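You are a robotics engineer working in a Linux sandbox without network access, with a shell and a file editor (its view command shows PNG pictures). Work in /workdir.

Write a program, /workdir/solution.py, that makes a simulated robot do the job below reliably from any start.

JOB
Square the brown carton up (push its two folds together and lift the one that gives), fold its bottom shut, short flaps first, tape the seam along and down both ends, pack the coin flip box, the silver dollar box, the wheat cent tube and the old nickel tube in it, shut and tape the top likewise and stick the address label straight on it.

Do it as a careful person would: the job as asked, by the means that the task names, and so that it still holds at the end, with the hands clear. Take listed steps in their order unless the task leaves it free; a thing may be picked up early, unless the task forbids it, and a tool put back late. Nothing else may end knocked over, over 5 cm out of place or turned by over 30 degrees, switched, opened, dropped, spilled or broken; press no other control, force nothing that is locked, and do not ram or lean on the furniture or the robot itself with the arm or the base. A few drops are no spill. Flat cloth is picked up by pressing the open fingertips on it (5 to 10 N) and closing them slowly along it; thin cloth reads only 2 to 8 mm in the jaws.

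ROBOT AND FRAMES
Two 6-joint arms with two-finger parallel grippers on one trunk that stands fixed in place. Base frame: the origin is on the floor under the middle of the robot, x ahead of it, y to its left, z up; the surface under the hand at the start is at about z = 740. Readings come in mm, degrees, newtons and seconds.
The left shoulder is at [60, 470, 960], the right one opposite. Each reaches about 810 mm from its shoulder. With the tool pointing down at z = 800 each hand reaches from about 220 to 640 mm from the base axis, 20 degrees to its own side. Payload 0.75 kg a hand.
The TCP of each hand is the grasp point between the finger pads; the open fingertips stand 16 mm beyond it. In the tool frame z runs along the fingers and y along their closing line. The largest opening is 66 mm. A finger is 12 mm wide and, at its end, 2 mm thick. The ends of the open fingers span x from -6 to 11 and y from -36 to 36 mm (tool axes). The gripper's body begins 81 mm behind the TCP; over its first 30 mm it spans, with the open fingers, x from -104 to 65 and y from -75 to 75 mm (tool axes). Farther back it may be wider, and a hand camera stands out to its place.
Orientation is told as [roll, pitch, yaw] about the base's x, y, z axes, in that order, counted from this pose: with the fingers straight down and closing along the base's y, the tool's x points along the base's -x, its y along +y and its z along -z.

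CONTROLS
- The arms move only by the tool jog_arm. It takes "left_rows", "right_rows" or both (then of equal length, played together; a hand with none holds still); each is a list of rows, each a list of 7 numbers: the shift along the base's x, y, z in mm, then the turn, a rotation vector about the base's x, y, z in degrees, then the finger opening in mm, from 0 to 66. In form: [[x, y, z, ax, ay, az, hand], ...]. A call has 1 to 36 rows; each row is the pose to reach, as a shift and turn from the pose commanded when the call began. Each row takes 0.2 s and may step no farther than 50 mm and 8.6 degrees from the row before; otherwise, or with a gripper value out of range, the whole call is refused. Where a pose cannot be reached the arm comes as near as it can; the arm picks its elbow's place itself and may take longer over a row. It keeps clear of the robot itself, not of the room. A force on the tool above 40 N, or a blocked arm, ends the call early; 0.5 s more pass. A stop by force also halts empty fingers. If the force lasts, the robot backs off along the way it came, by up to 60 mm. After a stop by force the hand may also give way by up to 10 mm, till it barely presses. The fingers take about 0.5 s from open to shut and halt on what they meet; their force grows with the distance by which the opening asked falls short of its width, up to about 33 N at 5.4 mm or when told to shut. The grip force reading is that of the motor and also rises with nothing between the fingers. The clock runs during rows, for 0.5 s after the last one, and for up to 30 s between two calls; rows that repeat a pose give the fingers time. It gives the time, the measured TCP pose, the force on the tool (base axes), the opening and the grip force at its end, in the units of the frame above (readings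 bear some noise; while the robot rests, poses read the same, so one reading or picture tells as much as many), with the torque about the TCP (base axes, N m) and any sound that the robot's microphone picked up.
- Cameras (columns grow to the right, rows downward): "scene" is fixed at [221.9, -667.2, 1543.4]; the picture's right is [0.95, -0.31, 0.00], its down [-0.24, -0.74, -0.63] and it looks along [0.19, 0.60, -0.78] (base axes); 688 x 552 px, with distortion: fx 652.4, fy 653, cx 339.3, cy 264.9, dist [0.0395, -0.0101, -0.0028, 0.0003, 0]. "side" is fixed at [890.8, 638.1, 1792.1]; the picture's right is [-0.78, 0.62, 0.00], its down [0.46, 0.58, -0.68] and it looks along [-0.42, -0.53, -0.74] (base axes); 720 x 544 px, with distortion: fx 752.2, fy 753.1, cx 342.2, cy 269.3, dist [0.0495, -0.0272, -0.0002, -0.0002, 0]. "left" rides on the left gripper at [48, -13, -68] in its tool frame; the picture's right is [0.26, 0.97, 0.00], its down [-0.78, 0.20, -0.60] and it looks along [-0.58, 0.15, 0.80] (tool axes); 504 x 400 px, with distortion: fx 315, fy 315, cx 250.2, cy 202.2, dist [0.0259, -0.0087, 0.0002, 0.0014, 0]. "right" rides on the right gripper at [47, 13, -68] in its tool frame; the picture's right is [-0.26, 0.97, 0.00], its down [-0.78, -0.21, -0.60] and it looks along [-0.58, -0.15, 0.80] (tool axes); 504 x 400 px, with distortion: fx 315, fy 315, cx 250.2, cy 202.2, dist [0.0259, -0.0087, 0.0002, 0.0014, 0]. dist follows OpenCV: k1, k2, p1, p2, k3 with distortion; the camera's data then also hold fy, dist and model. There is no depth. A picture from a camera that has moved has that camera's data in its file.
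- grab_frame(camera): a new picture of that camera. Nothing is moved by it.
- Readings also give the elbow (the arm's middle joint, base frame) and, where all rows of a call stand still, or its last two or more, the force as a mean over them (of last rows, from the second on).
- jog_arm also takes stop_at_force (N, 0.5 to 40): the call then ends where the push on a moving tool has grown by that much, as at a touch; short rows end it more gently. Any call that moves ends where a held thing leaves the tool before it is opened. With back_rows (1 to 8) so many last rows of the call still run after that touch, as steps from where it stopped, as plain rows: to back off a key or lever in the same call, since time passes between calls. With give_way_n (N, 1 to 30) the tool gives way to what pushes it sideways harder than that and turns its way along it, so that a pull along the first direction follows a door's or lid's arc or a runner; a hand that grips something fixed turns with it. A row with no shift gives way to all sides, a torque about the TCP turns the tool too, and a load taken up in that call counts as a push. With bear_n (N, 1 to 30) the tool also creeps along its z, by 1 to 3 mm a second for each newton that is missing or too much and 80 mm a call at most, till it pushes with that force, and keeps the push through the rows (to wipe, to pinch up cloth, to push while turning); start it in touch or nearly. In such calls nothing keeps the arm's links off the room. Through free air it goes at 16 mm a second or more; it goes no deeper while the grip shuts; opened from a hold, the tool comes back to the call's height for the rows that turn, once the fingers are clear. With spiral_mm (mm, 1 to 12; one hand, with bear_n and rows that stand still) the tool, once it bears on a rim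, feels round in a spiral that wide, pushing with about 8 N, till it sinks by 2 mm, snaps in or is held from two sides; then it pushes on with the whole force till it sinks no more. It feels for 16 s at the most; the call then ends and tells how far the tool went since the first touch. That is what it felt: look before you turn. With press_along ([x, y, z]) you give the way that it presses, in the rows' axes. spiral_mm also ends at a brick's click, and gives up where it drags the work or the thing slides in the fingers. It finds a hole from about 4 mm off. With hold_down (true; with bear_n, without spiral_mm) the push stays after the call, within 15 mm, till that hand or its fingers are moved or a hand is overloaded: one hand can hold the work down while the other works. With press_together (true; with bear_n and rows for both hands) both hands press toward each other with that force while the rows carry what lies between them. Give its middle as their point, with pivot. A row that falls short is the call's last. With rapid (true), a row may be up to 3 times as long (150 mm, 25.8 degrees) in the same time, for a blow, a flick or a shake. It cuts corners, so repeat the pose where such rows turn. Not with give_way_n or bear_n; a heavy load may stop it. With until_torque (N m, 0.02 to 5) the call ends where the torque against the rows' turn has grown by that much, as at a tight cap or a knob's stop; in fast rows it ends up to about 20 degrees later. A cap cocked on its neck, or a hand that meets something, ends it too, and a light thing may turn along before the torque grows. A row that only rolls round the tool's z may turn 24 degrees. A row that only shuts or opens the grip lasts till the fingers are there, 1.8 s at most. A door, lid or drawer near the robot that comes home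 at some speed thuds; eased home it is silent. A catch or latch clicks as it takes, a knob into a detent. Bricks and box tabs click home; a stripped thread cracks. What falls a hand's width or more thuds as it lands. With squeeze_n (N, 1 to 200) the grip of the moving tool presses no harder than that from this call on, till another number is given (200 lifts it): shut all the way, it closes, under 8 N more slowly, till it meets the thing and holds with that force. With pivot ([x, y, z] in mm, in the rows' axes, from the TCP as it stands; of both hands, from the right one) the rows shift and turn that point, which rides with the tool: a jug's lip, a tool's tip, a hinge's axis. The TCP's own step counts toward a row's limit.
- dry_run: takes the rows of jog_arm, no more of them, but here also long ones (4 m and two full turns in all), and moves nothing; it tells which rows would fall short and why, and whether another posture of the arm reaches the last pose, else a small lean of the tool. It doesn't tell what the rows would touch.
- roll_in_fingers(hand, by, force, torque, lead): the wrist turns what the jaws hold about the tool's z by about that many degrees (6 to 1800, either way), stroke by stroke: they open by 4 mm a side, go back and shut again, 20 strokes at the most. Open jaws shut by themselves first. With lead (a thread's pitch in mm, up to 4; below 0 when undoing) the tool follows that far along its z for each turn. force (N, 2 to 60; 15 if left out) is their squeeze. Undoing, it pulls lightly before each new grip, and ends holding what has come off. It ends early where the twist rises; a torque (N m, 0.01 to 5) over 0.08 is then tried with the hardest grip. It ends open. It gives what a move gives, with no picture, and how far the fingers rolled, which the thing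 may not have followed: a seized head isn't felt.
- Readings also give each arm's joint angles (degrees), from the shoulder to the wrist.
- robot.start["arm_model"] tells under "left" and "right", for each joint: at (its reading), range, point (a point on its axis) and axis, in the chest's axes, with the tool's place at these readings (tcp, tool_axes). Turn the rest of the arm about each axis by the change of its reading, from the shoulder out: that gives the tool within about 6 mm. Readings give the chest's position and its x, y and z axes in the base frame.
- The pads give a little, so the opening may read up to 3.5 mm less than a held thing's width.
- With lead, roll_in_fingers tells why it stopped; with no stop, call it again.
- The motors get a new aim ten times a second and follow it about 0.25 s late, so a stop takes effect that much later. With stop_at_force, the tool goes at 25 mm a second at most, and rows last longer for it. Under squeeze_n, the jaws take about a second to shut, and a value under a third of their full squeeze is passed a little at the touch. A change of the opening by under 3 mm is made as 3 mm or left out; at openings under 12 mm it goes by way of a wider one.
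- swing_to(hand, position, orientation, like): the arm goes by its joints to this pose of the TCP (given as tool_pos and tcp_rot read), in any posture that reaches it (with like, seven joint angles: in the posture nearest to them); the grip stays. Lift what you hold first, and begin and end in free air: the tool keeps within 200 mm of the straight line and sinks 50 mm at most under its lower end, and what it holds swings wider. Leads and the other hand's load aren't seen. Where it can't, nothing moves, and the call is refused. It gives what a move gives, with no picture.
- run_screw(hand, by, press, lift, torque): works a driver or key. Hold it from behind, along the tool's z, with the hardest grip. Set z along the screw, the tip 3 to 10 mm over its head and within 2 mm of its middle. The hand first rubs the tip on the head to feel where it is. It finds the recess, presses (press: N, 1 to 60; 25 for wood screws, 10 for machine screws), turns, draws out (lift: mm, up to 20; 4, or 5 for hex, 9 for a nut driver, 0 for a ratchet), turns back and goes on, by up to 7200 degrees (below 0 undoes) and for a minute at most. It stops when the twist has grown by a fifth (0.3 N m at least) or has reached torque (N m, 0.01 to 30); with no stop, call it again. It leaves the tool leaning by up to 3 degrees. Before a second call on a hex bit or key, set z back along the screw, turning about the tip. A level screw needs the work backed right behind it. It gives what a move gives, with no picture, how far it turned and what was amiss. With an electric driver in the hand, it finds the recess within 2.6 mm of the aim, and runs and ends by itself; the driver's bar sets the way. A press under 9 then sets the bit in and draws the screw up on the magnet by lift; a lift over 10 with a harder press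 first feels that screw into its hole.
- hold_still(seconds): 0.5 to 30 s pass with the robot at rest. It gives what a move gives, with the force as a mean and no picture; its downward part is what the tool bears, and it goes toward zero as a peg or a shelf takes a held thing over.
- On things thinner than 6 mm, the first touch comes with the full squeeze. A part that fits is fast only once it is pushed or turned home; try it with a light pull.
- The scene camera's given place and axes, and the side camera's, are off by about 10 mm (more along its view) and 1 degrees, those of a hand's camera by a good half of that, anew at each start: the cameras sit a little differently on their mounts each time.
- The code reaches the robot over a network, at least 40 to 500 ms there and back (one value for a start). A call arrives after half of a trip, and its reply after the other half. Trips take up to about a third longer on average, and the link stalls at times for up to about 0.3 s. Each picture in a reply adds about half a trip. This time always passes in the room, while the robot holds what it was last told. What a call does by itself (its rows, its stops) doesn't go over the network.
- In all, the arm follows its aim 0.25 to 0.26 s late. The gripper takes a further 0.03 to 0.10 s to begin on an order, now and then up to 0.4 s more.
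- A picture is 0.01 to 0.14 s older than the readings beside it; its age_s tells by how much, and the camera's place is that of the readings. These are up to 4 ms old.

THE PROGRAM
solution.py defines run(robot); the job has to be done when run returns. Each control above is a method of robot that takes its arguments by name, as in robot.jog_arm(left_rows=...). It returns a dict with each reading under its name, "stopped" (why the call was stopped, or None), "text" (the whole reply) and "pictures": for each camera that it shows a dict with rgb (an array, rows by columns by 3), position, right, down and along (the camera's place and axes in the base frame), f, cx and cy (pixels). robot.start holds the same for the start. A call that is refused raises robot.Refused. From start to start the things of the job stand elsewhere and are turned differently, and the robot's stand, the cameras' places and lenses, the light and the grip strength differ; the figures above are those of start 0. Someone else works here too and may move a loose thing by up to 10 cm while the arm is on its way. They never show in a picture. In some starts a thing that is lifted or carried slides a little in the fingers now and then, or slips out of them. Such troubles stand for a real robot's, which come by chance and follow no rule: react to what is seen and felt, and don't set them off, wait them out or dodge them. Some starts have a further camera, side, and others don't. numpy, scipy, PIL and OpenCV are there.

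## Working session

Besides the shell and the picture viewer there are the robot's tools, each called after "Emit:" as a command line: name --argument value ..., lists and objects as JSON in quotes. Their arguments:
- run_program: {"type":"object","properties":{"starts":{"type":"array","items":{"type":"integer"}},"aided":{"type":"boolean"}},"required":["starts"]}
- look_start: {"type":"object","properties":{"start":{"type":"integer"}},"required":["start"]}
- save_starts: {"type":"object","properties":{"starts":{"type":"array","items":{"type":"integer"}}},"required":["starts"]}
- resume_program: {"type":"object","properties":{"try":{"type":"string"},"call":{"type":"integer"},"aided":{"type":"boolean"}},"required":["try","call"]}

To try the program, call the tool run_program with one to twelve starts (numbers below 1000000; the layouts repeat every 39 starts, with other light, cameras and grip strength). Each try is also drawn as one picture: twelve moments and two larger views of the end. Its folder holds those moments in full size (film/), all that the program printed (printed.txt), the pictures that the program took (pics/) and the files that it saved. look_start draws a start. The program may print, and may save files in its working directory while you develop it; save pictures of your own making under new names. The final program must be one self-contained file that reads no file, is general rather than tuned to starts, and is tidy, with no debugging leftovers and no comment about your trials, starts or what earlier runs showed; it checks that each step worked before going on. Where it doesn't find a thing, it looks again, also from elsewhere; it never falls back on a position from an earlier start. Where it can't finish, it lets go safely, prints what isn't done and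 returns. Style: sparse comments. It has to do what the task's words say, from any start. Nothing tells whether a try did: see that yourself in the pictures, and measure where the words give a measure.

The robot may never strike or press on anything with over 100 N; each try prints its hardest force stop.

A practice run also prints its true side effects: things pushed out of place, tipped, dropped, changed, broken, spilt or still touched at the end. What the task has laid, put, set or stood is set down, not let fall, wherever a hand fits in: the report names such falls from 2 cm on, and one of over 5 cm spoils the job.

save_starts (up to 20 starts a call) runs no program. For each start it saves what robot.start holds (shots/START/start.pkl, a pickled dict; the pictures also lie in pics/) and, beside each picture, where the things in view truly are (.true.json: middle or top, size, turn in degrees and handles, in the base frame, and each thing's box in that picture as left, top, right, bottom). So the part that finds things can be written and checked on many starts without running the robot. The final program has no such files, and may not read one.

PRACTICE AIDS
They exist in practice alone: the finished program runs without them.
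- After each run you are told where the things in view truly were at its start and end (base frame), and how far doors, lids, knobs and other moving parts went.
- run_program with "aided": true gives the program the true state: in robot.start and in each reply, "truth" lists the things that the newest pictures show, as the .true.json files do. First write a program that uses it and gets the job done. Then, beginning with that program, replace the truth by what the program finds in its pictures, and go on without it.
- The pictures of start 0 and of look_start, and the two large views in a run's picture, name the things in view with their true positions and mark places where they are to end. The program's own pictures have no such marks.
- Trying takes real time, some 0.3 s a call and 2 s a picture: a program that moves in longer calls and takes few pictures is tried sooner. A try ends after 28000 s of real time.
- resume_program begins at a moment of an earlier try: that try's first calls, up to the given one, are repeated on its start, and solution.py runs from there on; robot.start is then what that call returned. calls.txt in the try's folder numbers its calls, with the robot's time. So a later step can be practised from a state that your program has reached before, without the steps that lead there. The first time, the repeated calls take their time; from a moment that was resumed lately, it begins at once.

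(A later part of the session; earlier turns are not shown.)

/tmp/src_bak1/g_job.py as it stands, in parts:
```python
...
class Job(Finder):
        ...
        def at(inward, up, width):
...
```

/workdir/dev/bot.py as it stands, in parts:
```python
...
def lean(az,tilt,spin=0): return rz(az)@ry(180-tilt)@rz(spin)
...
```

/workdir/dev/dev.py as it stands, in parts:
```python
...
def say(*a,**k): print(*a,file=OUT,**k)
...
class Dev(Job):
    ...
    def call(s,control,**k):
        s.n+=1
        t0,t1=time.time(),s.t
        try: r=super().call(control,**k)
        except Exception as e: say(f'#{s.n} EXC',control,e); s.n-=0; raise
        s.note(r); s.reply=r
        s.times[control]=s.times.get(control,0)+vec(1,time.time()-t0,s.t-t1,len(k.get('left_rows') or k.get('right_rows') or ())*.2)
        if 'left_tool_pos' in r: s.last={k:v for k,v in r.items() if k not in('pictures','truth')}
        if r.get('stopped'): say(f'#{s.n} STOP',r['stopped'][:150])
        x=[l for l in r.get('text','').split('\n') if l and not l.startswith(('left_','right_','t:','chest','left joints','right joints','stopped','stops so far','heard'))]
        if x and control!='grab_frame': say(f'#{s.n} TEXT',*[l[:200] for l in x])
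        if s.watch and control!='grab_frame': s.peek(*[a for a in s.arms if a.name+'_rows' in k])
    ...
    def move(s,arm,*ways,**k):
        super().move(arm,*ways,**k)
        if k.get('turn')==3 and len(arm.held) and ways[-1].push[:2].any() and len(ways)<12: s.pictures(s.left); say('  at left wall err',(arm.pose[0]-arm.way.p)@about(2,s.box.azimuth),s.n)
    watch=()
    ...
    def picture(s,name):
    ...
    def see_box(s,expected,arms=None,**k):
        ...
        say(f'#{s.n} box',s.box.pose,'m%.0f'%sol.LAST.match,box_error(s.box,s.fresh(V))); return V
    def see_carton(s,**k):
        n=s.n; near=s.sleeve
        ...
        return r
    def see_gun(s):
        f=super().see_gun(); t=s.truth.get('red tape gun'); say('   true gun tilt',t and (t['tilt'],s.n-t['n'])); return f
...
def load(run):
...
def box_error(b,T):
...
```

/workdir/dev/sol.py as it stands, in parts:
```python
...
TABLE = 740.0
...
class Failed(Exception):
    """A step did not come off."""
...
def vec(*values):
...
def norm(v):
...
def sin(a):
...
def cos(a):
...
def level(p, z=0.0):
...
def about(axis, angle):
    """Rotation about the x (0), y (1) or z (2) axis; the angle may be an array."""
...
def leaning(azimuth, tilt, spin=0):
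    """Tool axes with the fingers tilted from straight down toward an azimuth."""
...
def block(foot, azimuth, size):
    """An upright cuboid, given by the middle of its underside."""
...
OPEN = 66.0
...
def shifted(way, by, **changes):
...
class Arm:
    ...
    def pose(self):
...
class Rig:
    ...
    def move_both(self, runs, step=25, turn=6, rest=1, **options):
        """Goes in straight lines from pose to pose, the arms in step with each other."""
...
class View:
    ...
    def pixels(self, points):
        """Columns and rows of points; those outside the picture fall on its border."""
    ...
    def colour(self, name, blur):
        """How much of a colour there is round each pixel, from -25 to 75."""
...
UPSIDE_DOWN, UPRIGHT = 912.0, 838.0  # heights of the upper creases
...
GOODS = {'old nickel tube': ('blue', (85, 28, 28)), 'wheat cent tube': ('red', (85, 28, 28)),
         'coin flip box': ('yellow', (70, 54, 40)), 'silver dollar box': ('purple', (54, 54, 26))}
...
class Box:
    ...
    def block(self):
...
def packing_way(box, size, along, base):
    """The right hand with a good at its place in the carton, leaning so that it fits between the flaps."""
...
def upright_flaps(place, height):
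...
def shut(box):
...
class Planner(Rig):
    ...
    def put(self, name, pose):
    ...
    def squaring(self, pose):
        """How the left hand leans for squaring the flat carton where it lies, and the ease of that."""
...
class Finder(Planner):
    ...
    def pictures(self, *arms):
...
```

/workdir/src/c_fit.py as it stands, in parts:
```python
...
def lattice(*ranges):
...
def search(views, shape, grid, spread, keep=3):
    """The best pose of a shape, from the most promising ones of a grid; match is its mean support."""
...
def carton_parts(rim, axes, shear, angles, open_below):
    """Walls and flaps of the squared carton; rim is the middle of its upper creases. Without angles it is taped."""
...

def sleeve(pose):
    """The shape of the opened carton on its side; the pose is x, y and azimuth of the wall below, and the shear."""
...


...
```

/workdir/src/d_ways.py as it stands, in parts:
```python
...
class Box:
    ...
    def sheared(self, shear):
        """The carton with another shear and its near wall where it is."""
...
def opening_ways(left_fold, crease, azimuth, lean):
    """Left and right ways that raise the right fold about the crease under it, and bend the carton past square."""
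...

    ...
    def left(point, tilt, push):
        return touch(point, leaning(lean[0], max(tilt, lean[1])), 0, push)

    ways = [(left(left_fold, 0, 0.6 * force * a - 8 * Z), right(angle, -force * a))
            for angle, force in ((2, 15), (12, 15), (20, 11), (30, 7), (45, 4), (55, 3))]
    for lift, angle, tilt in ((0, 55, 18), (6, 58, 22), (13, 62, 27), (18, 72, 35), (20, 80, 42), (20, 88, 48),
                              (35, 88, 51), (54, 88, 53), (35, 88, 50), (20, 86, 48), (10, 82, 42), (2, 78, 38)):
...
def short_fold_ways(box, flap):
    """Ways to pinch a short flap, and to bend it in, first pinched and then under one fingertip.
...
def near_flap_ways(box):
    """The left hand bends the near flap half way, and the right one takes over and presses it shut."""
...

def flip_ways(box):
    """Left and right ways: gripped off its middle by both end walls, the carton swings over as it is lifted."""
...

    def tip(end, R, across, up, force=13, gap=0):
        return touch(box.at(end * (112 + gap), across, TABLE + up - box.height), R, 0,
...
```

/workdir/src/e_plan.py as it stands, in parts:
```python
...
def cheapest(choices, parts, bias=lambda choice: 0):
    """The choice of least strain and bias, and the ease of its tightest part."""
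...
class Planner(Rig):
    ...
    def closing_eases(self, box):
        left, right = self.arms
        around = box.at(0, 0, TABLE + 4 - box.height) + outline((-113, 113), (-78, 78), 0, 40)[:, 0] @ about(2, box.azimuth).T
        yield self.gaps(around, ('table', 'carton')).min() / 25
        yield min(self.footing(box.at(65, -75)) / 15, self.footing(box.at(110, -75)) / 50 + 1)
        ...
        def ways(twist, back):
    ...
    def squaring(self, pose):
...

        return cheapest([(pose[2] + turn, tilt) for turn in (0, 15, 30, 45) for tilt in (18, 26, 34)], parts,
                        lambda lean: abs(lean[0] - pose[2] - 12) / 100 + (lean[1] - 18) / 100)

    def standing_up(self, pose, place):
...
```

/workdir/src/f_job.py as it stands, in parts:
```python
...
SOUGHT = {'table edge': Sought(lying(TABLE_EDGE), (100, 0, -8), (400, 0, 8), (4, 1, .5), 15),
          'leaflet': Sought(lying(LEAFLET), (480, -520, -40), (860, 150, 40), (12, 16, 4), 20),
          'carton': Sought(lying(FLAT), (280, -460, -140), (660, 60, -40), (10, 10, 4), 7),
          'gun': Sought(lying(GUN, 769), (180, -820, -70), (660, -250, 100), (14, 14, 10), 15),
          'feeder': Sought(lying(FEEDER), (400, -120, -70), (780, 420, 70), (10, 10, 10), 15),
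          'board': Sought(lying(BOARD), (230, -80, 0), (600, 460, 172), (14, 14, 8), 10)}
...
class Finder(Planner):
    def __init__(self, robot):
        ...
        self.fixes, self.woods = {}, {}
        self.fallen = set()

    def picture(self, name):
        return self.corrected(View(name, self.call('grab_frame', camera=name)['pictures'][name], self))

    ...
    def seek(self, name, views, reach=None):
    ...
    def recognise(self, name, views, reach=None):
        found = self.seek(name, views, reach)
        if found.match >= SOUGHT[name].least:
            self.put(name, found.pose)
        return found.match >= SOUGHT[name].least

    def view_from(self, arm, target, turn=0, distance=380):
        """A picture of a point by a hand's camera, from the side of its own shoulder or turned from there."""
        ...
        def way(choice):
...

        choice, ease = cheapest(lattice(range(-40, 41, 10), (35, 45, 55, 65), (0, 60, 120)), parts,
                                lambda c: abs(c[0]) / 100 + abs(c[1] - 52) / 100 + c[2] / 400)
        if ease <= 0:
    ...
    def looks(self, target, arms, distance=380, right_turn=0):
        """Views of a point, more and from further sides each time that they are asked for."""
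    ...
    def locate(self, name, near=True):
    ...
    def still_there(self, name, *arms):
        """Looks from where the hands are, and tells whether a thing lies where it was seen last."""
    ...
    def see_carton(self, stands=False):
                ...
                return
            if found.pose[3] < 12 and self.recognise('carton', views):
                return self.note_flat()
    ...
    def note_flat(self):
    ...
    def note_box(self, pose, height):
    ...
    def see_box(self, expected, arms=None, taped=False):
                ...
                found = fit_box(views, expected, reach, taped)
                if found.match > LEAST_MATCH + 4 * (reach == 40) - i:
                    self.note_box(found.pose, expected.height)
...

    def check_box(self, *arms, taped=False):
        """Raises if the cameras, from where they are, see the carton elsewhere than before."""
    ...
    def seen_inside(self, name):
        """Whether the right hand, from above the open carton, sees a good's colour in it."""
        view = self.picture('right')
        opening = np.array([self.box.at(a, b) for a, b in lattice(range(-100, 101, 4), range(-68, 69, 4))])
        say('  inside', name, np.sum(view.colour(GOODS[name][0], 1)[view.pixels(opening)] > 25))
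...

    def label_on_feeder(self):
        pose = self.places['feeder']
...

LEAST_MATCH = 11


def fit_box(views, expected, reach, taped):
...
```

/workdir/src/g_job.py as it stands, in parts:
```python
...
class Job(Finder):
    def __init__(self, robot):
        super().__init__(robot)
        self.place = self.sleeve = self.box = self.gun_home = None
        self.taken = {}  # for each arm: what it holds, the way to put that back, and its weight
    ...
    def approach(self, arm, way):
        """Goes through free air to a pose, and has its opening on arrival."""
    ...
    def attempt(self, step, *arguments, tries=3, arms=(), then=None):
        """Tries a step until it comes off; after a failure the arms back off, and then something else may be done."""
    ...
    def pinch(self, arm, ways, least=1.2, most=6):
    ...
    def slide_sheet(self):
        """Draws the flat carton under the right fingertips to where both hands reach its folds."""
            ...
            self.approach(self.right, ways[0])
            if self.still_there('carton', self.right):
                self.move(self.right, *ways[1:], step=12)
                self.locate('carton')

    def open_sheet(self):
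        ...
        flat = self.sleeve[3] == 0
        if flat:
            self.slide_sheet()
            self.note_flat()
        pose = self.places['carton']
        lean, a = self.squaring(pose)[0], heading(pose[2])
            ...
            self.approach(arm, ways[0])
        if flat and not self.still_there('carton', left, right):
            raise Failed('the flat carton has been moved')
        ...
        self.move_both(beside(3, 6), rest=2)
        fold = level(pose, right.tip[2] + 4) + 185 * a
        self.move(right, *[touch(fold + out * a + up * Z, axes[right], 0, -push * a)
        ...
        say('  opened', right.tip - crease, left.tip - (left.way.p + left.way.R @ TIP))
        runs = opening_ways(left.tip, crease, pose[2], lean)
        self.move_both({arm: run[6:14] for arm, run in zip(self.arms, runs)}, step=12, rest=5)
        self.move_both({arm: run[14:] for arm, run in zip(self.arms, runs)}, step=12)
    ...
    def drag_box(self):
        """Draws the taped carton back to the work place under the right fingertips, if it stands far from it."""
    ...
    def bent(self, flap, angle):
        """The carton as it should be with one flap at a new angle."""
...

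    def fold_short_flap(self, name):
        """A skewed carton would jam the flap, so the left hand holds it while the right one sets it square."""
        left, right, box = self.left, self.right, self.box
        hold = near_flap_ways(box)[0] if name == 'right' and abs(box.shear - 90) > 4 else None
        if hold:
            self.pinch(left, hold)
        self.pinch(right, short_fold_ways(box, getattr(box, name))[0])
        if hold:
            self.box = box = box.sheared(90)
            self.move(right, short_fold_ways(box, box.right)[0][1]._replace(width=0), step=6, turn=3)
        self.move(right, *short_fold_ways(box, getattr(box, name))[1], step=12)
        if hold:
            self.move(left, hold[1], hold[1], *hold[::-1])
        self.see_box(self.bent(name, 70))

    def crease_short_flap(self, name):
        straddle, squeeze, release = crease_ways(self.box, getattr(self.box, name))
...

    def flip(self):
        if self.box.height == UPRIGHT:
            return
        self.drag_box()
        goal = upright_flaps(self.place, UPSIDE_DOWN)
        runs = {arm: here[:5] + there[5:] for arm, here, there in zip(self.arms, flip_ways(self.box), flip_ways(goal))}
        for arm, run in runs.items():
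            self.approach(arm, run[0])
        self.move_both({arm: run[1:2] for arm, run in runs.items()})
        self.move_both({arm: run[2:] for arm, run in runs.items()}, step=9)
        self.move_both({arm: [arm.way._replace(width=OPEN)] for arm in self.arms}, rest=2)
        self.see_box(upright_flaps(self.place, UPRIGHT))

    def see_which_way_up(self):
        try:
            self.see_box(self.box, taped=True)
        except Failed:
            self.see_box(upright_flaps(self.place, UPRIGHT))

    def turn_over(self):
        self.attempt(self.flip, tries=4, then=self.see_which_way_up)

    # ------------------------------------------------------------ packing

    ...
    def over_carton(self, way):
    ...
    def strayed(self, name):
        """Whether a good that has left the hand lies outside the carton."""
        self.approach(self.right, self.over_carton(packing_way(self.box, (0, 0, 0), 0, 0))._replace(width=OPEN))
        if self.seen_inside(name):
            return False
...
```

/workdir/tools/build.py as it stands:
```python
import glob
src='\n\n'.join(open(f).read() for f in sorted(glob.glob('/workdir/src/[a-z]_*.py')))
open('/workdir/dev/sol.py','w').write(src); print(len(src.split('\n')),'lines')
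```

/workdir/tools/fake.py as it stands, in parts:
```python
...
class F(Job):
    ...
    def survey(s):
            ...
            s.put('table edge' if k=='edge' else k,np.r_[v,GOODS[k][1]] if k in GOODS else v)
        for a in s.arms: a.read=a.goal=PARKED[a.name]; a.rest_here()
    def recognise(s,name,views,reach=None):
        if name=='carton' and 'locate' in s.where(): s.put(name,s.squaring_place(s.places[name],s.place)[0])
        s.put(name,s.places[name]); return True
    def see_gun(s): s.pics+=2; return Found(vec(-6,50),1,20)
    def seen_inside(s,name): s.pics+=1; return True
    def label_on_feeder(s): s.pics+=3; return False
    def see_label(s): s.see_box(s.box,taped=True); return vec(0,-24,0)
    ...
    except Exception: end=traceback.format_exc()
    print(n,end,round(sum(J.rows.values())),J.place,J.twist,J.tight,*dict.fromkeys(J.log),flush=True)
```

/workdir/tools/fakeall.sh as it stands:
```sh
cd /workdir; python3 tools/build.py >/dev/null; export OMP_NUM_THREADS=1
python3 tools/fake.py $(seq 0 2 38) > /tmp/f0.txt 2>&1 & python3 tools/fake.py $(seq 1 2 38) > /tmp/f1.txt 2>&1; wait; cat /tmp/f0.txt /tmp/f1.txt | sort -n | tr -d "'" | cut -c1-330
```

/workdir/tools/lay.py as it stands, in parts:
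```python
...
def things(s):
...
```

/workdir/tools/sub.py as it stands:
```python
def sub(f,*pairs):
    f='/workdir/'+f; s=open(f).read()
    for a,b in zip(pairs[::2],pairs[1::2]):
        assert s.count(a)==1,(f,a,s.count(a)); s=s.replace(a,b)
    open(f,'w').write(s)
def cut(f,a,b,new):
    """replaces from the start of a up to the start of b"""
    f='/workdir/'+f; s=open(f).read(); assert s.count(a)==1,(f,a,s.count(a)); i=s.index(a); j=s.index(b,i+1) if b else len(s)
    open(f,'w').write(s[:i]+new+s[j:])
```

```bash
cd /workdir; python3 tools/rests.py 085_start12 193 206 126 | cut -c1-190; sed -n 193,206p runs/085_start12/calls.txt | tr '\n' ';'; grep -h "TEXT" runs/*/out.txt | sed 's/#[0-9]* //' | cut -c1-200 | sed 's/[0-9.]\+/N/g' | sort | uniq -c | sort -rn | head
```

```text
193 r rows None [ 348.5 -514.  1077.9] push [0. 0. 0.] err [ 0.5  0.  -2.2] dq [-0.   0.1  0.3  0.2 -0.  -0.3] free [-0. -0.  0.]
194 l rows None [ 302.2 -104.9 1024.4] push [0. 0. 0.] err [ 0.3 -2.   0.7] dq [ 0.1 -0.2  0.2  0.2  0.  -0.2] free [-0.  0. -0.]
195 l rows None [ 302.2 -104.9 1024.4] push [0. 0. 0.] err [-0.1 -1.6 -0.7] dq [ 0.2 -0.1  0.2 -0.3 -0.3  0.8] free [-0.  0. -0.]
196 l rows None [ 337.9 -154.7  973. ] push [0. 0. 0.] err [-1.2  5.1 16.8] dq [-0.4 -0.9 -0.7  0.5 -0.2  0.4] free [-0.  0.  0.]
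197 l rows None [ 337.9 -154.7  973. ] push [0. 0. 0.] err [-2.7  1.4 15.4] dq [-0.1 -0.7 -0.8  0.3 -0.4  0.5] free [0. 0. 0.]
198 r rows None [ 525.  -261.7 1018. ] push [0. 0. 0.] err [ 1.7  0.  -0. ] dq [ 0.2 -0.3  0.5  0.  -0.3  0.1] free [0. 0. 0.]
199 r rows None [ 525.  -261.7 1018. ] push [0. 0. 0.] err [ 1.3 -0.  -0.1] dq [ 0.2 -0.2  0.4 -0.1 -0.3  0.1] free [0. 0. 0.]
200 r rows None [ 524.9 -261.6  968. ] push [0. 0. 0.] err [ 0.9  0.3 -1.2] dq [ 0.1 -0.1  0.4 -0.1 -0.2  0.3] free [ 0.  0. -0.]
201 r rows None [ 524.9 -261.6  968. ] push [0. 0. 0.] err [-1.3  0.7 -2.2] dq [-0.  -0.1  0.6 -0.4 -0.5  0. ] free [-0. -0.  0.]
202 r rows None [ 520.2 -254.1  968. ] push [0. 0. 0.] err [-2.5 -0.1 -2.3] dq [-0.2  0.2  0.  -0.2 -0.2  0.4] free [0. 0. 0.]
203 r rows None [ 479.3 -202.   946.8] push [0. 0. 0.] err [-37.9  -1.5  10.4] dq [  8.    8.6 -11.  -32.5  16.8  13.3] free [ 0.  0. -0.]
204 l rows None [ 337.9 -154.7  973. ] push [0. 0. 0.] err [-2.4  0.8 10. ] dq [-0.  -0.4 -0.6  0.1 -0.3  0.2] free [0. 0. 0.]
205 l rows None [ 324.5 -136.  1052.3] push [0. 0. 0.] err [-0.4 -1.8  0.8] dq [ 0.2 -0.  -0.1  0.   0.  -0.2] free [ 0. -0.  0.]
193 524.7 s jog_arm;194 527.2 s jog_arm;195 529.0 s jog_arm;196 531.3 s jog_arm;197 533.0 s jog_arm;198 536.7 s jog_arm;199 538.2 s jog_arm;200 540.0 s jog_arm;201 541.7 s jog_arm;202 543.4 s jog_arm;203 546.1 s jog_arm;204 547.8 s jog_arm;205 549.7 s jog_arm;206 550.8 s swing_to;      3 TEXT left hand out of reach, approached as far as the arm can: row N (row N: the arm would meet the robot's body; short by N mm and N degrees)
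      3 TEXT heard: rip
      2 TEXT right hand out of reach, approached as far as the arm can: row N (row N: the arm would meet the other arm; short by N mm and N degrees)
      2 TEXT heard: rip, rip, rip, rip
      1 TEXT heard: snap, rip
      1 TEXT heard: rip, snap, rip, snap
```

```bash
cd /workdir; for r in 082_start2 082_start4 083_start2 084_start2; do echo $r; grep "box \[\|sleeve\|TEXT\|TROUBLE\|SAVED" runs/$r/out.txt | tr -s ' ' | cut -c1-150 | head -14; done
```

```text
082_start2
#56 coin flip box [334.3 138.3 93.2 746.5 70. 54. 40. ] m45 err [-5.7 -0.7 0.2 -1.5] 
#56 silver dollar box [426.9 144. 183.5 746.3 54. 54. 26. ] m40 err [-4.1 -1. 0.5 -1.7] 
SAVED 0 call 56 t 120.7 == 0 survey done, real 169
#90 sleeve [ 460.9 -186.5 -85.2 84.1] true m22 ([466.0, -188.0, 742.0], -85.0, 0) 83.6 96.4 83.6
#108 box [ 429.1 -176.4 115.6 95.7 -0.2 -2.2 -0.4 -2.9] m24 true l0(1,-5,0) r1(5,-7,0) n0(3,-4,0) f0(3,-8,0)
SAVED 1 call 108 t 287.9 == 1 square_up done, real 218
#119 box [ 415. -139.1 117. 106.3 -0.8 15.2 1.2 -6.6] m22 true l0(-0,-8,0) r18(4,-5,0) n0(1,-5,0) f-3(2,-8,0)
#131 box [ 433.3 -189.5 116.4 104.7 -1.7 17.9 -0.3 -6.2] m24 true l0(-0,-6,0) r18(4,-6,0) n1(2,-4,0) f-2(2,-8,0)
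#143 box [ 431.4 -189.6 116.6 104.6 -2.1 17. -1.3 -5.9] m24 true l0(1,-6,0) r18(4,-6,0) n-0(2,-5,0) f-2(2,-8,0)
#155 box [ 432.5 -188.7 116.5 104.3 -0.9 16.8 -2.4 -5.9] m24 true l0(0,-6,0) r18(4,-6,0) n-1(2,-4,0) f-2(2,-8,0)
#167 box [ 432.8 -190. 116.6 104.6 -2.4 17.2 -1.8 -6. ] m24 true l0(-0,-7,0) r18(4,-6,0) n-1(2,-4,0) f-2(1,-8,0)
#179 box [ 431.1 -189.8 116.5 104.3 -1.9 17.5 -1.8 -6.6] m25 true l0(-0,-7,0) r18(4,-6,0) n-2(2,-5,0) f-2(2,-9,0)
#191 box [ 432.5 -188.6 116.5 104.1 -0.8 17.4 -2.9 -6. ] m25 true l0(1,-7,0) r18(5,-5,0) n-1(2,-4,0) f-2(2,-8,0)
#203 box [ 434.3 -189. 116.7 104.1 -1.2 17.6 -1.9 -5.8] m24 true l0(1,-8,0) r18(4,-6,0) n-1(2,-5,0) f-2(2,-8,0)
082_start4
#56 coin flip box [374.1 91.7 79.2 747.5 70. 54. 40. ] m42 err [-5.9 -0.3 -0.8 -0.5] 
#56 silver dollar box [282.9 107.8 79.5 746.5 54. 54. 26. ] m36 err [-7.1 -0.2 -0.5 -1.5] 
SAVED 0 call 56 t 116.3 == 0 survey done, real 173
#90 sleeve [ 432.3 -149.4 -81.5 82.1] true m25 ([440.0, -151.0, 742.0], -81.0, 0) 83.2 96.8 83.2
#108 box [ 430.1 -162.9 113.9 95.3 -1.3 -2.4 0.4 -2.7] m24 true l0(3,-5,0) r1(6,-13,0) n0(6,-7,0) f0(3,-10,0)
SAVED 1 call 108 t 278.5 == 1 square_up done, real 195
#122 box [ 434.3 -151. 111. 91.4 -1.4 59.6 0.2 -5.6] m25 true l0(2,-7,0) r62(6,-12,0) n0(5,-7,0) f-2(4,-12,0)
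#134 box [ 429.6 -160.6 115.1 92.1 -2.5 60. 0.2 -5.1] m24 true l0(3,-5,0) r62(6,-13,0) n0(5,-7,0) f-1(4,-11,0)
#145 box [ 428.4 -159.5 113.7 90.9 63.5 59.6 -2.2 -4.9] m30 true l63(3,-5,0) r62(6,-12,0) n-1(4,-7,0) f-1(4,-11,0)
#155 box [ 431.3 -167.5 113.7 91. 62.6 93.1 -2.2 -5. ] m32 true l63(2,-5,0) r98(5,-12,0) n-1(5,-7,0) f-1(3,-10,0)
 TROUBLE shut_short_flaps stopped in row 7 (right hand): the held thing left the tool; the commanded pose is now the measured one
#172 box [ 423.2 -148.8 113.6 91. 90. 87.1 -1.1 -4.9] m30 true l92(2,-7,0) r90(6,-10,0) n-1(3,-6,0) f-1(4,-10,0)
#182 box [ 427.2 -156.8 113.6 91.2 83.2 96.1 -2.2 -4.2] m32 true l85(2,-4,0) r100(6,-11,0) n-1(4,-6,0) f-1(4,-10,0)
 TROUBLE shut_short_flaps stopped in row 6 (right hand): the held thing left the tool; the commanded pose is now the measured one
083_start2
084_start2
#125 box [ 414.9 -139.4 116.8 106.3 -1.4 19. 1.4 -6.5] m23 true l0(-1,-8,0) r18(3,-6,0) n0(1,-5,0) f-3(1,-9,0)
 grip r 2.6 21.0N #137 box [ 424.9 -168.3 121.9 104.4 -0.9 17.2 0.6 -6.2] m23 true l0(1,-7,0) r18(5,-5,0) n1(3,-4,0) f-2(2,-7,0)
 grip l 2.6 21.0N grip r 2.8 21.0N #156 box [ 404.2 -157.5 116.2 94.2 2.5 60.6 -0.1 -3.7] m28 true l3(0,-7,0) r61(4,-4,0) n0(2,-4,0) f-1(2,-7,0)
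 grip r 2.6 21.1N #168 box [ 425.8 -172.2 121.2 93.5 2.6 60.4 0.1 -5. ] m29 true l3(1,-6,0) r61(4,-6,0) n-1(3,-3,0) f-1(3,-7,0)
 grip r 2.6 20.9N #179 box [ 425.8 -170.7 119.5 92.4 61.5 60.2 -1. -3.8] m30 true l63(0,-5,0) r61(5,-5,0) n-1(2,-3,0) f-1(2,-7,0)
#189 box [ 431.5 -179.2 120.1 92.1 60.9 87.3 -2. -4.8] m31 true l63(1,-6,0) r88(5,-6,0) n-1(3,-4,0) f-1(3,-8,0)
#199 box [ 428.7 -174.3 119.7 92.8 98.7 83.7 -1.1 -4.2] m31 true l100(1,-6,0) r84(4,-5,0) n-1(3,-4,0) f-1(2,-8,0)
 grip l 2.6 21.2N grip l 2.6 21.0N #224 box [ 423.5 -178.1 119. 92.8 93.2 90.6 90.3 88.9] m26 true l90(1,-7,0) r90(4,-4,0) n90(2,-3,0) f90(3,-8,0)
 TROUBLE present_gun the tape gun has been moved
#292 box [ 424.5 -176.9 118.2 93.9 90. 90. 90. 90. ] m34 true l90(1,-4,0) r90(4,-4,0) n90(5,-3,0) f90(1,-6,0)
#344 box [ 424.9 -176.9 118.4 93.7 90. 90. 90. 90. ] m35 true l90(2,-5,0) r90(5,-4,0) n90(4,-2,0) f90(2,-6,0)
#396 box [ 424.8 -176.9 118.4 93.6 90. 90. 90. 90. ] m35 true l90(2,-5,0) r90(5,-4,0) n90(4,-2,0) f90(2,-6,0)
#448 box [ 424.8 -176.8 118.3 93.6 90. 90. 90. 90. ] m34 true l90(2,-5,0) r90(5,-4,0) n90(5,-2,0) f90(2,-6,0)
 pickle.dump(s.state(),open(f'st_{name}.pkl','wb')); say('SAVED',name,'call',s.n,'t',s.t,end=' ')
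```

```bash
cd /workdir; grep -h "box \[.*true\|check box" runs/0[678]*/out.txt | grep -o "m[0-9]* true" | sort | uniq -c | tr '\n' ' '; echo; grep -h "sleeve \[.*true m" runs/0[678]*/out.txt | grep -o "true m[0-9]*" | sort | uniq -c | tr '\n' ' '; sed -n 1,125p src/c_fit.py
```

```text
      1 m10 true       1 m15 true       1 m17 true       1 m18 true       1 m20 true       9 m22 true       8 m23 true      16 m24 true      45 m25 true       6 m26 true       2 m27 true       3 m28 true       5 m29 true       5 m30 true       5 m31 true       3 m32 true       2 m34 true       2 m35 true 
      1 true m10       1 true m15       3 true m19       2 true m20       1 true m22       1 true m25       1 true m9 # ---------------------------------------------------------------- shapes

# Dots are points on edges with the edge's direction, plates a corner and two sides, spots points by colour.
Part = namedtuple('Part', 'dots plates spots', defaults=(np.zeros((0, 3, 3)), {}))


def line(*corners, pitch=12):
    dots = []
    for a, b in zip(np.array(corners, float), corners[1:]):
        n = max(2, round(norm(b - a) / pitch))
        dots += [(a + (k + 0.5) / n * (b - a), unit(b - a)) for k in range(n)]
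    return np.array(dots)


def outline(x, y, z, pitch=12):
    return line(*[(x[i], y[j], z) for i, j in ((0, 0), (1, 0), (1, 1), (0, 1), (0, 0))], pitch=pitch)


def circle(centre, radius, count):
    return np.array([(centre + radius * heading(a), heading(a + 90)) for a in np.arange(count) * 360 / count])


def lattice(*ranges):
    return np.stack(np.meshgrid(*ranges, indexing='ij'), -1).reshape(-1, len(ranges)).astype(float)


def cuboid(x, y, z, pitch=10):
    low, high = np.transpose([x, y, z]).astype(float)
    sides = np.diag(high - low)
    plates = [(corner, s * sides[i - 1], s * sides[i - 2]) for i in range(3) for corner, s in ((low, 1), (high, -1))]
    uprights = [line((a, b, z[0]), (a, b, z[1]), pitch=pitch) for a in x for b in y]
    return Part(np.vstack([outline(x, y, h, pitch) for h in z] + uprights), np.array(plates))


def lying(part, height=TABLE):
    """The shape of a part that rests on something; its pose is x, y, azimuth and, if given, height."""
    return lambda pose: [(part, np.c_[pose[:, :2], pose[:, 3] if pose.shape[1] > 3 else np.full(len(pose), height)],
                          about(2, pose[:, 2]))]


def evidence(views, shape, poses, blur, rough=False):
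    """For each pose and each dot or spot of a shape: the support summed over the views, and how many see it."""
    points, ways, plates, colours = [], [], [], []
    for part, p, R in shape(poses):
        dots = part.dots[::4 if rough else 1]
        turn = np.swapaxes(R, 1, 2)
        points.append(p[:, None] + dots[:, 0] @ turn)
        ways.append(dots[:, 1] @ turn)
        plates.append(part.plates @ turn[:, None] + vec(1, 0, 0)[:, None] * p[:, None, None])
        colours += [(name, p[:, None] + spots @ turn) for name, spots in part.spots.items()]
    points = np.concatenate(points + [spots for _, spots in colours], 1, dtype=np.float32)
    ways, plates = np.concatenate(ways, 1, dtype=np.float32), np.concatenate(plates, 1, dtype=np.float32)
    opaque = plates.shape[1] and not rough
    if opaque:
        normal = unit(np.cross(plates[:, :, 1], plates[:, :, 2]))
        gauge = np.concatenate([plates[:, :, 1:] / norm(plates[:, :, 1:])[..., None] ** 2, normal[:, :, None]], 2)
        origin = (gauge @ plates[:, :, 0, :, None])
        a, b, h = np.moveaxis(gauge @ np.swapaxes(points, 1, 2)[:, None] - origin, 2, 0)
    support, seen = np.zeros((2,) + points.shape[:2], np.float32)
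    n = ways.shape[1]
    for view in views:
        rows, columns = view.pixels(points)
        shown = view.clear[rows, columns]
        if not shown.any():
            continue
        if opaque:
            ea, eb, eh = np.moveaxis(gauge @ view.eye.astype(np.float32)[:, None] - origin, 2, 0)
            t = h / (h - eh + 1e-6)
            shown = shown * ~((t > 0) & (t < 1) & (abs(h) > 2.2) & (abs(a + t * (ea - a) - 0.5) < 0.51)
                              & (abs(b + t * (eb - b) - 0.5) < 0.51)).any(1)
        d = ways @ (view.axes @ view.K.T).astype(np.float32)
        angle = np.arctan2(d[..., 1] - rows[:, :n] * d[..., 2], d[..., 0] - columns[:, :n] * d[..., 2])
        bins = np.rint(angle * View.BINS / np.pi).astype(int) % View.BINS
        values, first = [view.edges(blur)[bins, rows[:, :n], columns[:, :n]]], n
        for name, spots in colours:
            span = slice(first, first + spots.shape[1])
            values.append(view.colour(name, blur)[rows[:, span], columns[:, span]])
            first = span.stop
        support += np.hstack(values) * shown
        seen += shown
    return support, seen


def scores(views, shape, poses, blur, rough=False):
    chunks = np.array_split(poses, len(poses) // (4000 if rough else 150) + 1)
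    return np.concatenate([evidence(views, shape, chunk, blur, rough)[0].sum(1) for chunk in chunks])


def refine(views, shape, pose, spread, blurs=(4, 2, 2, 1, 1, 1, 1)):
    """Climbs to the pose near the given one that the views support best."""
    chance = np.random.default_rng(0)
    mean = pose
    for i, blur in enumerate(blurs):
        steps = chance.normal(size=(120, len(pose))) * (chance.random((120, len(pose))) < 0.6)
        tried = np.vstack([pose, mean, pose + steps * spread * 0.65 ** i])
        score = scores(views, shape, tried, blur)
        order = np.argsort(-score)
        pose, mean = tried[order[0]], tried[order[:6]].mean(0)
    return pose, score.max()


Found = namedtuple('Found', 'pose score match')


def search(views, shape, grid, spread, keep=3):
    """The best pose of a shape, from the most promising ones of a grid; match is its mean support."""
    score, found = scores(views, shape, grid, 4, rough=True), []
    for _ in range(keep):
        seed = grid[score.argmax()]
        found.append(refine(views, shape, seed, vec(*spread)))
        score[(abs(grid - seed) <= 3 * vec(*spread)).all(1)] = -np.inf
    pose, total = max(found, key=lambda f: f[1])
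    support, seen = evidence(views, shape, pose[None], 1)
    return Found(pose, total, support.sum() / max(seen.sum(), seen.size / 2))


def coloured(part, **spots):
    return part._replace(spots={name: np.array(points, float) for name, points in spots.items()})


def flat_carton():
    def at(u, v):
        return u, v, min(12.5, 12.5 + (u + 35) * 0.035)
    edges = [line(at(-185, v), at(-35, v), at(185, v)) for v in (-123, -48, 48, 123)]
    edges += [line(at(u, -123), at(u, 123)) for u in (-184, 184)]
```

```bash
cd /workdir; cp -r src /tmp/src_bak3; python3 - <<'E'
import sys; sys.path.insert(0,'tools')
from sub import *
# opening
sub('src/d_ways.py',"leaning(lean[0], max(tilt, lean[1])), 0, push)","leaning(lean[0], max(tilt, lean[1]), lean[2]), 0, push)",
'''    ways = [(left(left_fold, 0, 0.6 * force * a - 8 * Z), right(angle, -force * a))
            for angle, force in ((2, 15), (12, 15), (20, 11), (30, 7), (45, 4), (55, 3))]
''','''    ways = [(left(left_fold, 0, 0.75 * force * a - 8 * Z), right(angle, -force * a))
            for angle, force in ((2, 10), (10, 22), (18, 22), (30, 12), (45, 4), (55, 3))]
''')
sub('src/e_plan.py','''        return cheapest([(pose[2] + turn, tilt) for turn in (0, 15, 30, 45) for tilt in (18, 26, 34)], parts,
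                        lambda lean: abs(lean[0] - pose[2] - 12) / 100 + (lean[1] - 18) / 100)
''','''        # Leaning further, the fingers have to be edgewise, or they would meet the fold too high.
        tilts = [(18, 0)] + [(tilt, spin) for tilt in (24, 30, 36) for spin in (-90, 90)]
        return cheapest([(pose[2] + turn, *tilt) for turn in (0, 15, 30, 45) for tilt in tilts], parts,
                        lambda lean: abs(lean[0] - pose[2] - 12) / 100 + abs(lean[1] - 24) / 100)
''')
sub('src/g_job.py','right.tip[2] + 4)','right.tip[2] + 2.5)',
'''        runs = opening_ways(left.tip, crease, pose[2], lean)
''','''        if norm(right.pose[0] - right.way.p) > 20:
            self.move_both({arm: run[4::-1] for arm, run in zip(self.arms, runs)}, step=12)
            raise Failed('neither fold gives')
        runs = opening_ways(left.tip, crease, pose[2], lean)
''',
'''        if flat:
            self.slide_sheet()
            self.note_flat()
''','''        if self.sleeve[3] < 25:
            self.slide_sheet()
''',
'''            if self.still_there('carton', self.right):
                self.move(self.right, *ways[1:], step=12)
                self.locate('carton')
''','''            if self.sleeve[3]:
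                self.move(self.right, *ways[1:], step=12)
                self.sleeve[:2] += shift[:2]
                self.see_carton()
                continue
            if self.still_there('carton', self.right):
                self.move(self.right, *ways[1:], step=12)
                self.locate('carton')
            self.note_flat()
''',
'''        left, right = self.arms
        flat = self.sleeve[3] == 0
''','''        left, right = self.arms
''',"if flat and not self.still_there","if not self.sleeve[3] and not self.still_there")
sub('src/f_job.py',"found.pose[3] < 12 and","found.pose[3] < 6 and")
# short flap
cut('src/g_job.py','    def fold_short_flap','    def crease_short_flap','''    def fold_short_flap(self, name):
        """A skewed carton would jam the flap, so the left hand first holds it while the right one sets it square."""
        left, right, box = self.left, self.right, self.box
        hold = [shifted(way, 10 * Z) for way in near_flap_ways(box)[0]] if name == 'right' and abs(box.shear - 90) > 7 else None
        if hold:
            self.pinch(left, hold)
        self.pinch(right, short_fold_ways(box, getattr(box, name))[0])
        if hold:
            self.box = box = box.sheared(90)
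            self.move(right, short_fold_ways(box, box.right)[0][1]._replace(width=0), step=6, turn=3)
            self.move(left, hold[1], hold[1], *hold[::-1])
        self.move(right, *short_fold_ways(box, getattr(box, name))[1], step=12)
        self.see_box(self.bent(name, 70))

''')
# flip
cut('src/d_ways.py','def flip_ways','    def tip(end','''def flip_ways(box, quarters=0):
    """Left and right ways: gripped off its middle by both end walls, the carton swings over as it is lifted."""
    _, x, z = about(0, -90 * quarters) @ vec(0, -35, 9) + (86, 76)[quarters % 2] * Z
    path = [(x, 220, 0, 40), (x, z, 0, 30), (x, z, 0, 0), (x, z), (x, z), (x / 2 - 52, 135), (-90, 160), (-95, 170)]
    path += [(137 * sin(a) - 85, 137 * cos(a) - 3, min(13, 17 - a / 7)) for a in range(-5, 56, 5)]
    path += [(34, 74, 8), (34, 74, 0, 0), (34, 74, 0, 30), (34, 200, 0, 50)]

''')
sub('src/c_fit.py','def sleeve(pose):','''def rolled(quarters):
    """The shape of the carton with its bottom taped, rolled away from the robot out of standing upside down."""
    def shape(pose):
        axes = about(2, pose[:, 2]) @ about(0, 90 * quarters)
        middle = np.c_[pose[:, :2], np.full(len(pose), TABLE + (86, 76)[quarters % 2])]
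        return carton_parts(middle + 85 * axes[..., 2], axes, np.full(len(pose), 90), None, True)
    return shape


def sleeve(pose):''')
E
python3 tools/build.py; cat > /tmp/t.py <<'E'
import sys; sys.path.insert(0,'/workdir/dev')
import os; os.chdir('/tmp')
from dev import *
for run,sets in (('085_start12',((322,328),(346,351),(365,371),(410,424))),('085_start7',((236,242),(251,257)))):
    j,V=load('/workdir/runs/'+run)
    for a,b in sets:
        views=[v for v in V if a<=v.n<=b]; t=time.time()
        grid=vec(440,-165,127)+lattice(range(-130,131,10),range(-130,131,10),range(-40,41,5))
        F=[search(views,rolled(q),grid,(6,6,3),keep=2) for q in range(4)]
        print(run,a,[v.name for v in views],*[f'{f.pose} {f.match:.0f} {f.score:.0f}|' for f in F],'%.1f'%(time.time()-t))
E
python3 /tmp/t.py
```

```text
2268 lines
085_start12 322 ['left', 'right', 'scene', 'side'] [ 447.4 -173.   123.6] 29 26363| [ 351.8 -328.   121.7] 3 1542| [ 446.8 -175.1  122.9] 12 11461| [ 506.1 -247.3  135.5] 6 4523| 4.6
085_start12 346 ['left', 'right', 'scene', 'side'] [ 432.6 -179.5  126.4] 8 7361| [ 302.6 -303.5  135.9] 4 1783| [ 433.9 -180.   127.9] 17 15874| [ 502.7 -258.8  134.4] 6 4631| 4.5
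085_start12 365 ['left', 'right', 'scene', 'side'] [ 330.3 -266.3  127.4] 4 1796| [ 335.  -261.2  127.2] 7 2226| [ 456.5 -160.9  126.8] 9 5840| [ 466.8 -155.5  126.5] 22 14486| 4.2
085_start12 410 ['right', 'scene', 'side', 'left', 'right', 'scene', 'side', 'right', 'scene', 'side'] [ 320.6 -292.9  176.7] -0 -126| [ 316.3 -283.6  177.4] -0 -271| [ 333.1 -190.7  169.3] -1 -730| [ 377.1 -269.3   87. ] 1 1453| 12.7
085_start7 236 ['left', 'right', 'scene', 'side'] [ 432.1 -149.6  122.5] 29 25938| [ 438.2 -141.8  122. ] 8 6408| [ 429.7 -148.8  121.8] 12 11706| [570.3 -63.2 124. ] 6 4980| 4.8
085_start7 251 ['left', 'right', 'scene', 'side'] [ 421.9 -165.3  125.9] 8 7383| [ 414.9 -167.1  128. ] 6 4846| [ 423.2 -163.3  126.2] 16 16568| [ 420.  -163.3  131.3] 6 5477| 4.1
```

```bash
cd /workdir; python3 - <<'E'
import sys; sys.path.insert(0,'tools')
from sub import *
cut('src/g_job.py','    def flip(self):','    # ------------------------------------------------------------ packing','''    def flip(self):
        if self.quarters == 2:
            return
        if self.quarters == 0:
            self.drag_box()
        goal = upright_flaps(self.place, UPSIDE_DOWN)
        runs = {arm: here[:5] + there[5:] for arm, here, there
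                in zip(self.arms, flip_ways(self.box, self.quarters), flip_ways(goal, self.quarters))}
        for arm, run in runs.items():
            self.approach(arm, run[0])
        self.check_box(taped=True)
        self.move_both({arm: run[1:2] for arm, run in runs.items()})
        self.move_both({arm: run[2:] for arm, run in runs.items()}, step=9)
        self.move_both({arm: [arm.way._replace(width=OPEN)] for arm in self.arms}, rest=2)
        self.see_roll()
        if self.quarters != 2:
            raise Failed('the carton has not turned over')

    def turn_over(self):
        self.attempt(self.flip, tries=5, then=self.see_roll)

''')
sub('src/g_job.py','''            self.approach(arm, run[0])
        self.check_box(taped=True)
''','''            self.approach(arm, run[0])
''')
sub('src/f_job.py','''        self.fallen = set()
''','''        self.fallen = set()
        self.sleeve = self.box = None
        self.quarters = 0  # turns that the carton has made since its bottom was taped
''','''    def check_box(''','''    def see_roll(self):
        """Finds the carton with its bottom taped, on whichever side it rests."""
        middle = level(self.box.rim, TABLE + 100)
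        self.things['carton'] = [block(level(middle, TABLE), self.box.azimuth, (250, 250, 175))]
        grid = self.box.pose[:3] + lattice(range(-130, 131, 10), range(-130, 131, 10), range(-40, 41, 5))
        for views in self.looks(middle, self.arms, 420):
            found = [search(views, rolled(quarters), grid, (6, 6, 3), keep=2) for quarters in range(4)]
            second, best = np.argsort([f.score for f in found])[-2:]
            if found[best].match > 11 and found[best].score > 1.4 * found[second].score:
                self.quarters, box = best, upright_flaps(found[best].pose, UPRIGHT)
                if best == 2:
                    return self.note_box(fit_box(views, box, 10, False).pose, UPRIGHT)
                return self.note_box(shut(box).pose, UPSIDE_DOWN)
        raise Failed('the carton is not to be seen')

    def check_box(''',
"def view_from(self, arm, target, turn=0, distance=380):","def view_from(self, arm, target, turn=0, distance=380, dip=52):",
"lattice(range(-40, 41, 10), (35, 45, 55, 65), (0, 60, 120))","lattice(range(-40, 41, 10), dip + vec(-17, -7, 3, 13), (0, 60, 120))",
"abs(c[1] - 52) / 100","abs(c[1] - dip) / 100",
'''        found = self.seek(name, views, reach)
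        if found.match >= SOUGHT[name].least:
            self.put(name, found.pose)
        return found.match >= SOUGHT[name].least
''','''        found = self.seek(name, views, reach)
        if found.match < SOUGHT[name].least or name in GOODS and not shows(views, name, top_of(found.pose)):
            return False
        self.put(name, found.pose)
        return True
''',
"if found.match > LEAST_MATCH + 4 * (reach == 40) - i:","if found.match > LEAST_MATCH + 3 * (reach == 40) - i:",
"LEAST_MATCH = 11\n",'''LEAST_MATCH = 13


def top_of(pose):
    """Points all over the top of a good."""
    x, y, z = pose[4:]
    return level(pose, pose[3]) + lattice(np.arange(-x / 2, x / 2, 3), np.arange(-y / 2, y / 2, 3), [z]) @ about(2, pose[2]).T


def shows(views, name, points):
    """Whether a good's own colour is seen at some of these points."""
    say('  shows', name, [np.sum(view.colour(GOODS[name][0], 1)[view.pixels(points)] > 25) for view in views]) if len(views) == 1 else 0
    return any(np.sum(view.colour(GOODS[name][0], 1)[view.pixels(points)] > 25) >= 6 for view in views)
''')
cut('src/f_job.py',"        view = self.picture('right')\n        opening","    def label_on_feeder",'''        views = self.view_from(self.right, self.box.at(0, 0, -90), dip=80)
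        for view in views:
            view.wood = 0.6 * view.wood
        return shows(views, name, self.box.rim + lattice(range(-66, 67, 3), range(-99, 100, 3), [0]) @ about(2, self.box.azimuth - 90).T)

''')
sub('src/g_job.py',"self.place = self.sleeve = self.box = self.gun_home = None","self.place = self.gun_home = None",
'''        self.approach(self.right, self.over_carton(packing_way(self.box, (0, 0, 0), 0, 0))._replace(width=OPEN))
''','')
E
python3 tools/build.py; cat > /tmp/t.py <<'E'
import sys,glob; sys.path.insert(0,'/workdir/dev')
import os; os.chdir('/tmp')
from dev import *
for run in sorted(glob.glob('/workdir/runs/08[25]*')):
    j,V=load(run); N={v.n:v for v in V}
    for c in j.cases:
        if c[0]=='thing' and c[1] in GOODS:
            _,name,ns,f,tr=c
            try: views=[N[n] for n in ns]
            except KeyError: continue
            cnt=sorted([int(np.sum(view.colour(GOODS[name][0], 1)[view.pixels(top_of(f.pose))] > 25)) for view in views])[::-1]
            print(run[-11:],name[:6],ns[-1],'m%.0f'%f.match,'TRUE' if tr is not None and norm((f.pose[:2]-tr[:2]))<20 else 'false',cnt[:5])
E
python3 /tmp/t.py
```

```text
2295 lines
/082_start2 old ni 55 m38 TRUE [157, 157, 156, 156, 156]
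/082_start2 wheat  55 m26 TRUE [101, 94, 93, 81, 79]
/082_start2 coin f 55 m45 TRUE [432, 431, 431, 430, 413]
/082_start2 silver 55 m40 TRUE [312, 307, 306, 303, 292]
/082_start4 old ni 55 m36 TRUE [168, 163, 163, 159, 152]
/082_start4 wheat  55 m27 TRUE [99, 96, 93, 91, 81]
/082_start4 coin f 55 m42 TRUE [429, 429, 428, 428, 426]
/082_start4 silver 55 m36 TRUE [313, 311, 295, 291, 263]
085_start12 old ni 47 m37 TRUE [165, 158, 158, 158, 153]
085_start12 wheat  47 m24 TRUE [107, 76, 72, 71, 55]
085_start12 coin f 47 m46 TRUE [431, 428, 426, 423, 408]
085_start12 silver 47 m43 TRUE [305, 287, 283, 282, 282]
085_start12 old ni 376 m35 TRUE [139, 132, 129]
085_start12 old ni 390 m24 TRUE [44, 0, 0]
/085_start7 old ni 47 m40 TRUE [163, 163, 153, 152, 151]
/085_start7 wheat  47 m28 TRUE [124, 113, 106, 105, 104]
/085_start7 coin f 47 m45 TRUE [432, 431, 431, 429, 429]
/085_start7 silver 47 m41 TRUE [309, 309, 308, 302, 300]
/085_start7 old ni 262 m38 TRUE [133, 126, 93]
/085_start7 old ni 276 m34 TRUE [123, 123, 66]
/085_start7 old ni 308 m26 false [0, 0, 0, 0]
/085_start7 old ni 314 m25 false [0, 0, 0]
/085_start7 old ni 346 m10 false [0, 0, 0, 0]
/085_start7 old ni 352 m14 false [0, 0, 0, 0, 0]
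/085_start7 old ni 357 m16 false [0, 0, 0]
/085_start7 old ni 375 m12 false [0, 0, 0]
/085_start7 old ni 381 m5 false [0, 0, 0, 0]
/085_start7 old ni 387 m18 false [0, 0, 0, 0, 0]
```

```bash
cd /workdir; python3 - <<'E'
import sys; sys.path.insert(0,'tools')
from sub import *
sub('tools/fake.py',"    def seen_inside(s,name): s.pics+=1; return True\n","""    def see_roll(s):
        next(s.looks(level(s.box.rim,TABLE+100),s.arms,420)); s.quarters=2; s.note_box(np.r_[s.place+s.rng.normal(size=3)*(5,5,3),90,0,0,0,0],UPRIGHT)
    def seen_inside(s,name):
        assert s.view_from(s.right,s.box.at(0,0,-90),dip=80); return True
""","print(n,end,round(sum(J.rows.values())),J.place,J.twist,","print(n,end,round(sum(J.rows.values())),J.place,J.twist,J.lean,",
"    def see_gun(s)","    def squaring(s,pose): r=super().squaring(pose); s.lean=(np.array(r[0])-(pose[2],0,0)).round(),round(float(r[1]),2); return r\n    def see_gun(s)")
sub('dev/dev.py',"    def see_carton(s,**k):","""    def see_roll(s):
        n=s.n
        try: super().see_roll()
        finally: say(f'#{s.n} roll',s.quarters,s.box.pose,'m%.0f'%sol.LAST.match,box_error(s.box,{k:t for k,t in s.truth.items() if t['n']>n}))
    def see_carton(s,**k):""",
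"        if r.get('stopped'):","        for a in s.arms:\n            if norm(vec(*r.get(a.name+'_contact_force',[0])))>29 and control!='grab_frame': say(f'#{s.n} F{a.name[0]}%.0f'%norm(vec(*r[a.name+'_contact_force'])),end=' ')\n        if r.get('stopped'):",
"s.pictures(s.left); say('  at left wall err'","say('  at left wall err'")
E
sh tools/fakeall.sh | sed 's/array//; s/view_from>carton.lT: -[0-9]*,\?//'
```

```text
0 ok 890 [ 428. -156.  127.] 0 (([ 30.,  24., -90.]), 0.62) {}
1 ok 966 [ 443. -186.  127.] 0 (([ 45.,  24., -90.]), 0.45) {}
2 FAILED squaring the carton up: the right arm cannot follow that line 266 [ 443. -186.  127.] 0 (([ 45.,  24., -90.]), 0.73) {pinch>room.r: -24, back_off>room.r: -24}   TROUBLE go_on the left arm cannot follow that line @go_on:1887/open_sheet:1868   TROUBLE go_on the right arm cannot follow that line @go_on:1891/stand_up:1
3 ok 861 [ 428. -186.  127.] 0 (([ 45.,  24., -90.]), 0.37) {}
4 ok 878 [ 428. -156.  127.] 0 (([  0.,  24., -90.]), 0.6) {}
5 ok 876 [ 428. -156.  127.] 0 (([ 45.,  24., -90.]), 0.48) {}
6 ok 899 [ 428. -156.  127.] 0 (([ 0., 18.,  0.]), 0.67) {}
7 ok 857 [ 428. -171.  122.] -12 (([ 45.,  36., -90.]), 0.66) {}
8 ok 941 [ 428. -156.  127.] 0 (([  0.,  24., -90.]), 0.17) {open_sheet>gun.r: -3,  pinch>room.r: -6}
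9 ok 863 [ 428. -171.  127.] 0 (([ 45.,  24., -90.]), 0.29) {open_sheet>gun.r: -3, }
10 ok 898 [ 428. -156.  127.] 0 (([15., 18.,  0.]), 0.34) {}
11 ok 890 [ 428. -141.  132.] 0 (([15., 18.,  0.]), 0.99) {}
12 ok 959 [ 443. -171.  127.] 12 (([ 45.,  30., -90.]), 0.84) {}
13 ok 906 [ 428. -156.  127.] 0 (([15., 36., 90.]), 0.2) {}
14 ok 897 [ 428. -156.  127.] 0 (([30., 18.,  0.]), 0.7) {}
15 ok 910 [ 428. -156.  127.] 6 (([15., 18.,  0.]), 0.84) {}
16 ok 956 [ 443. -171.  127.] -24 (([ 45.,  36., -90.]), 0.92) {}
17 ok 901 [ 368. -186.  117.] 0 (([ 45.,  30., -90.]), 0.74) {}
18 ok 906 [ 443. -171.  127.] 0 (([ 0., 18.,  0.]), 0.35) {}
19 ok 900 [ 428. -156.  127.] 0 (([ 30.,  24., -90.]), 0.71) {}
20 ok 934 [ 428. -141.  132.] 0 (([45., 18.,  0.]), 0.4) {}
21 ok 895 [ 428. -156.  127.] 0 (([ 45.,  36., -90.]), 0.99) {}
22 ok 897 [ 443. -156.  127.] 0 (([  0.,  24., -90.]), 0.56) {}
23 ok 920 [ 428. -156.  127.] 0 (([ 30.,  36., -90.]), 0.81) {}
24 ok 891 [ 428. -171.  122.] 0 (([ 45.,  24., -90.]), 0.64) {}
25 ok 952 [ 428. -171.  117.] 0 (([  0.,  30., -90.]), 0.41) {}
26 ok 938 [ 443. -171.  127.] -18 (([ 45.,  36., -90.]), 0.86) {}
27 ok 915 [ 428. -156.  127.] 0 (([  0.,  24., -90.]), 0.83) {}
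28 ok 915 [ 428. -156.  127.] 0 (([30., 24., 90.]), 1.0) {}
29 ok 901 [ 428. -156.  127.] 0 (([45., 18.,  0.]), 0.53) {}
30 ok 863 [ 428. -156.  127.] 0 (([ 45.,  36., -90.]), 0.75) {}
31 ok 903 [ 428. -156.  127.] 0 (([ 15.,  24., -90.]), 0.89) {}
32 ok 911 [ 428. -156.  127.] 0 (([ 45.,  30., -90.]), 0.6) {}
33 ok 925 [ 428. -156.  127.] 0 (([45., 18.,  0.]), 0.84) {}
34 ok 902 [ 428. -141.  127.] 0 (([ 15.,  24., -90.]), 0.29) {}
35 ok 911 [ 428. -156.  127.] 0 (([ 0., 18.,  0.]), 0.84) {}
36 ok 908 [ 428. -156.  127.] -6 (([15., 18.,  0.]), 0.98) {}
37 ok 915 [ 428. -156.  127.] 0 (([45., 24., 90.]), 0.82) {}
38 ok 921 [ 428. -141.  127.] 0 (([  0.,  24., -90.]), 0.44) {}
```

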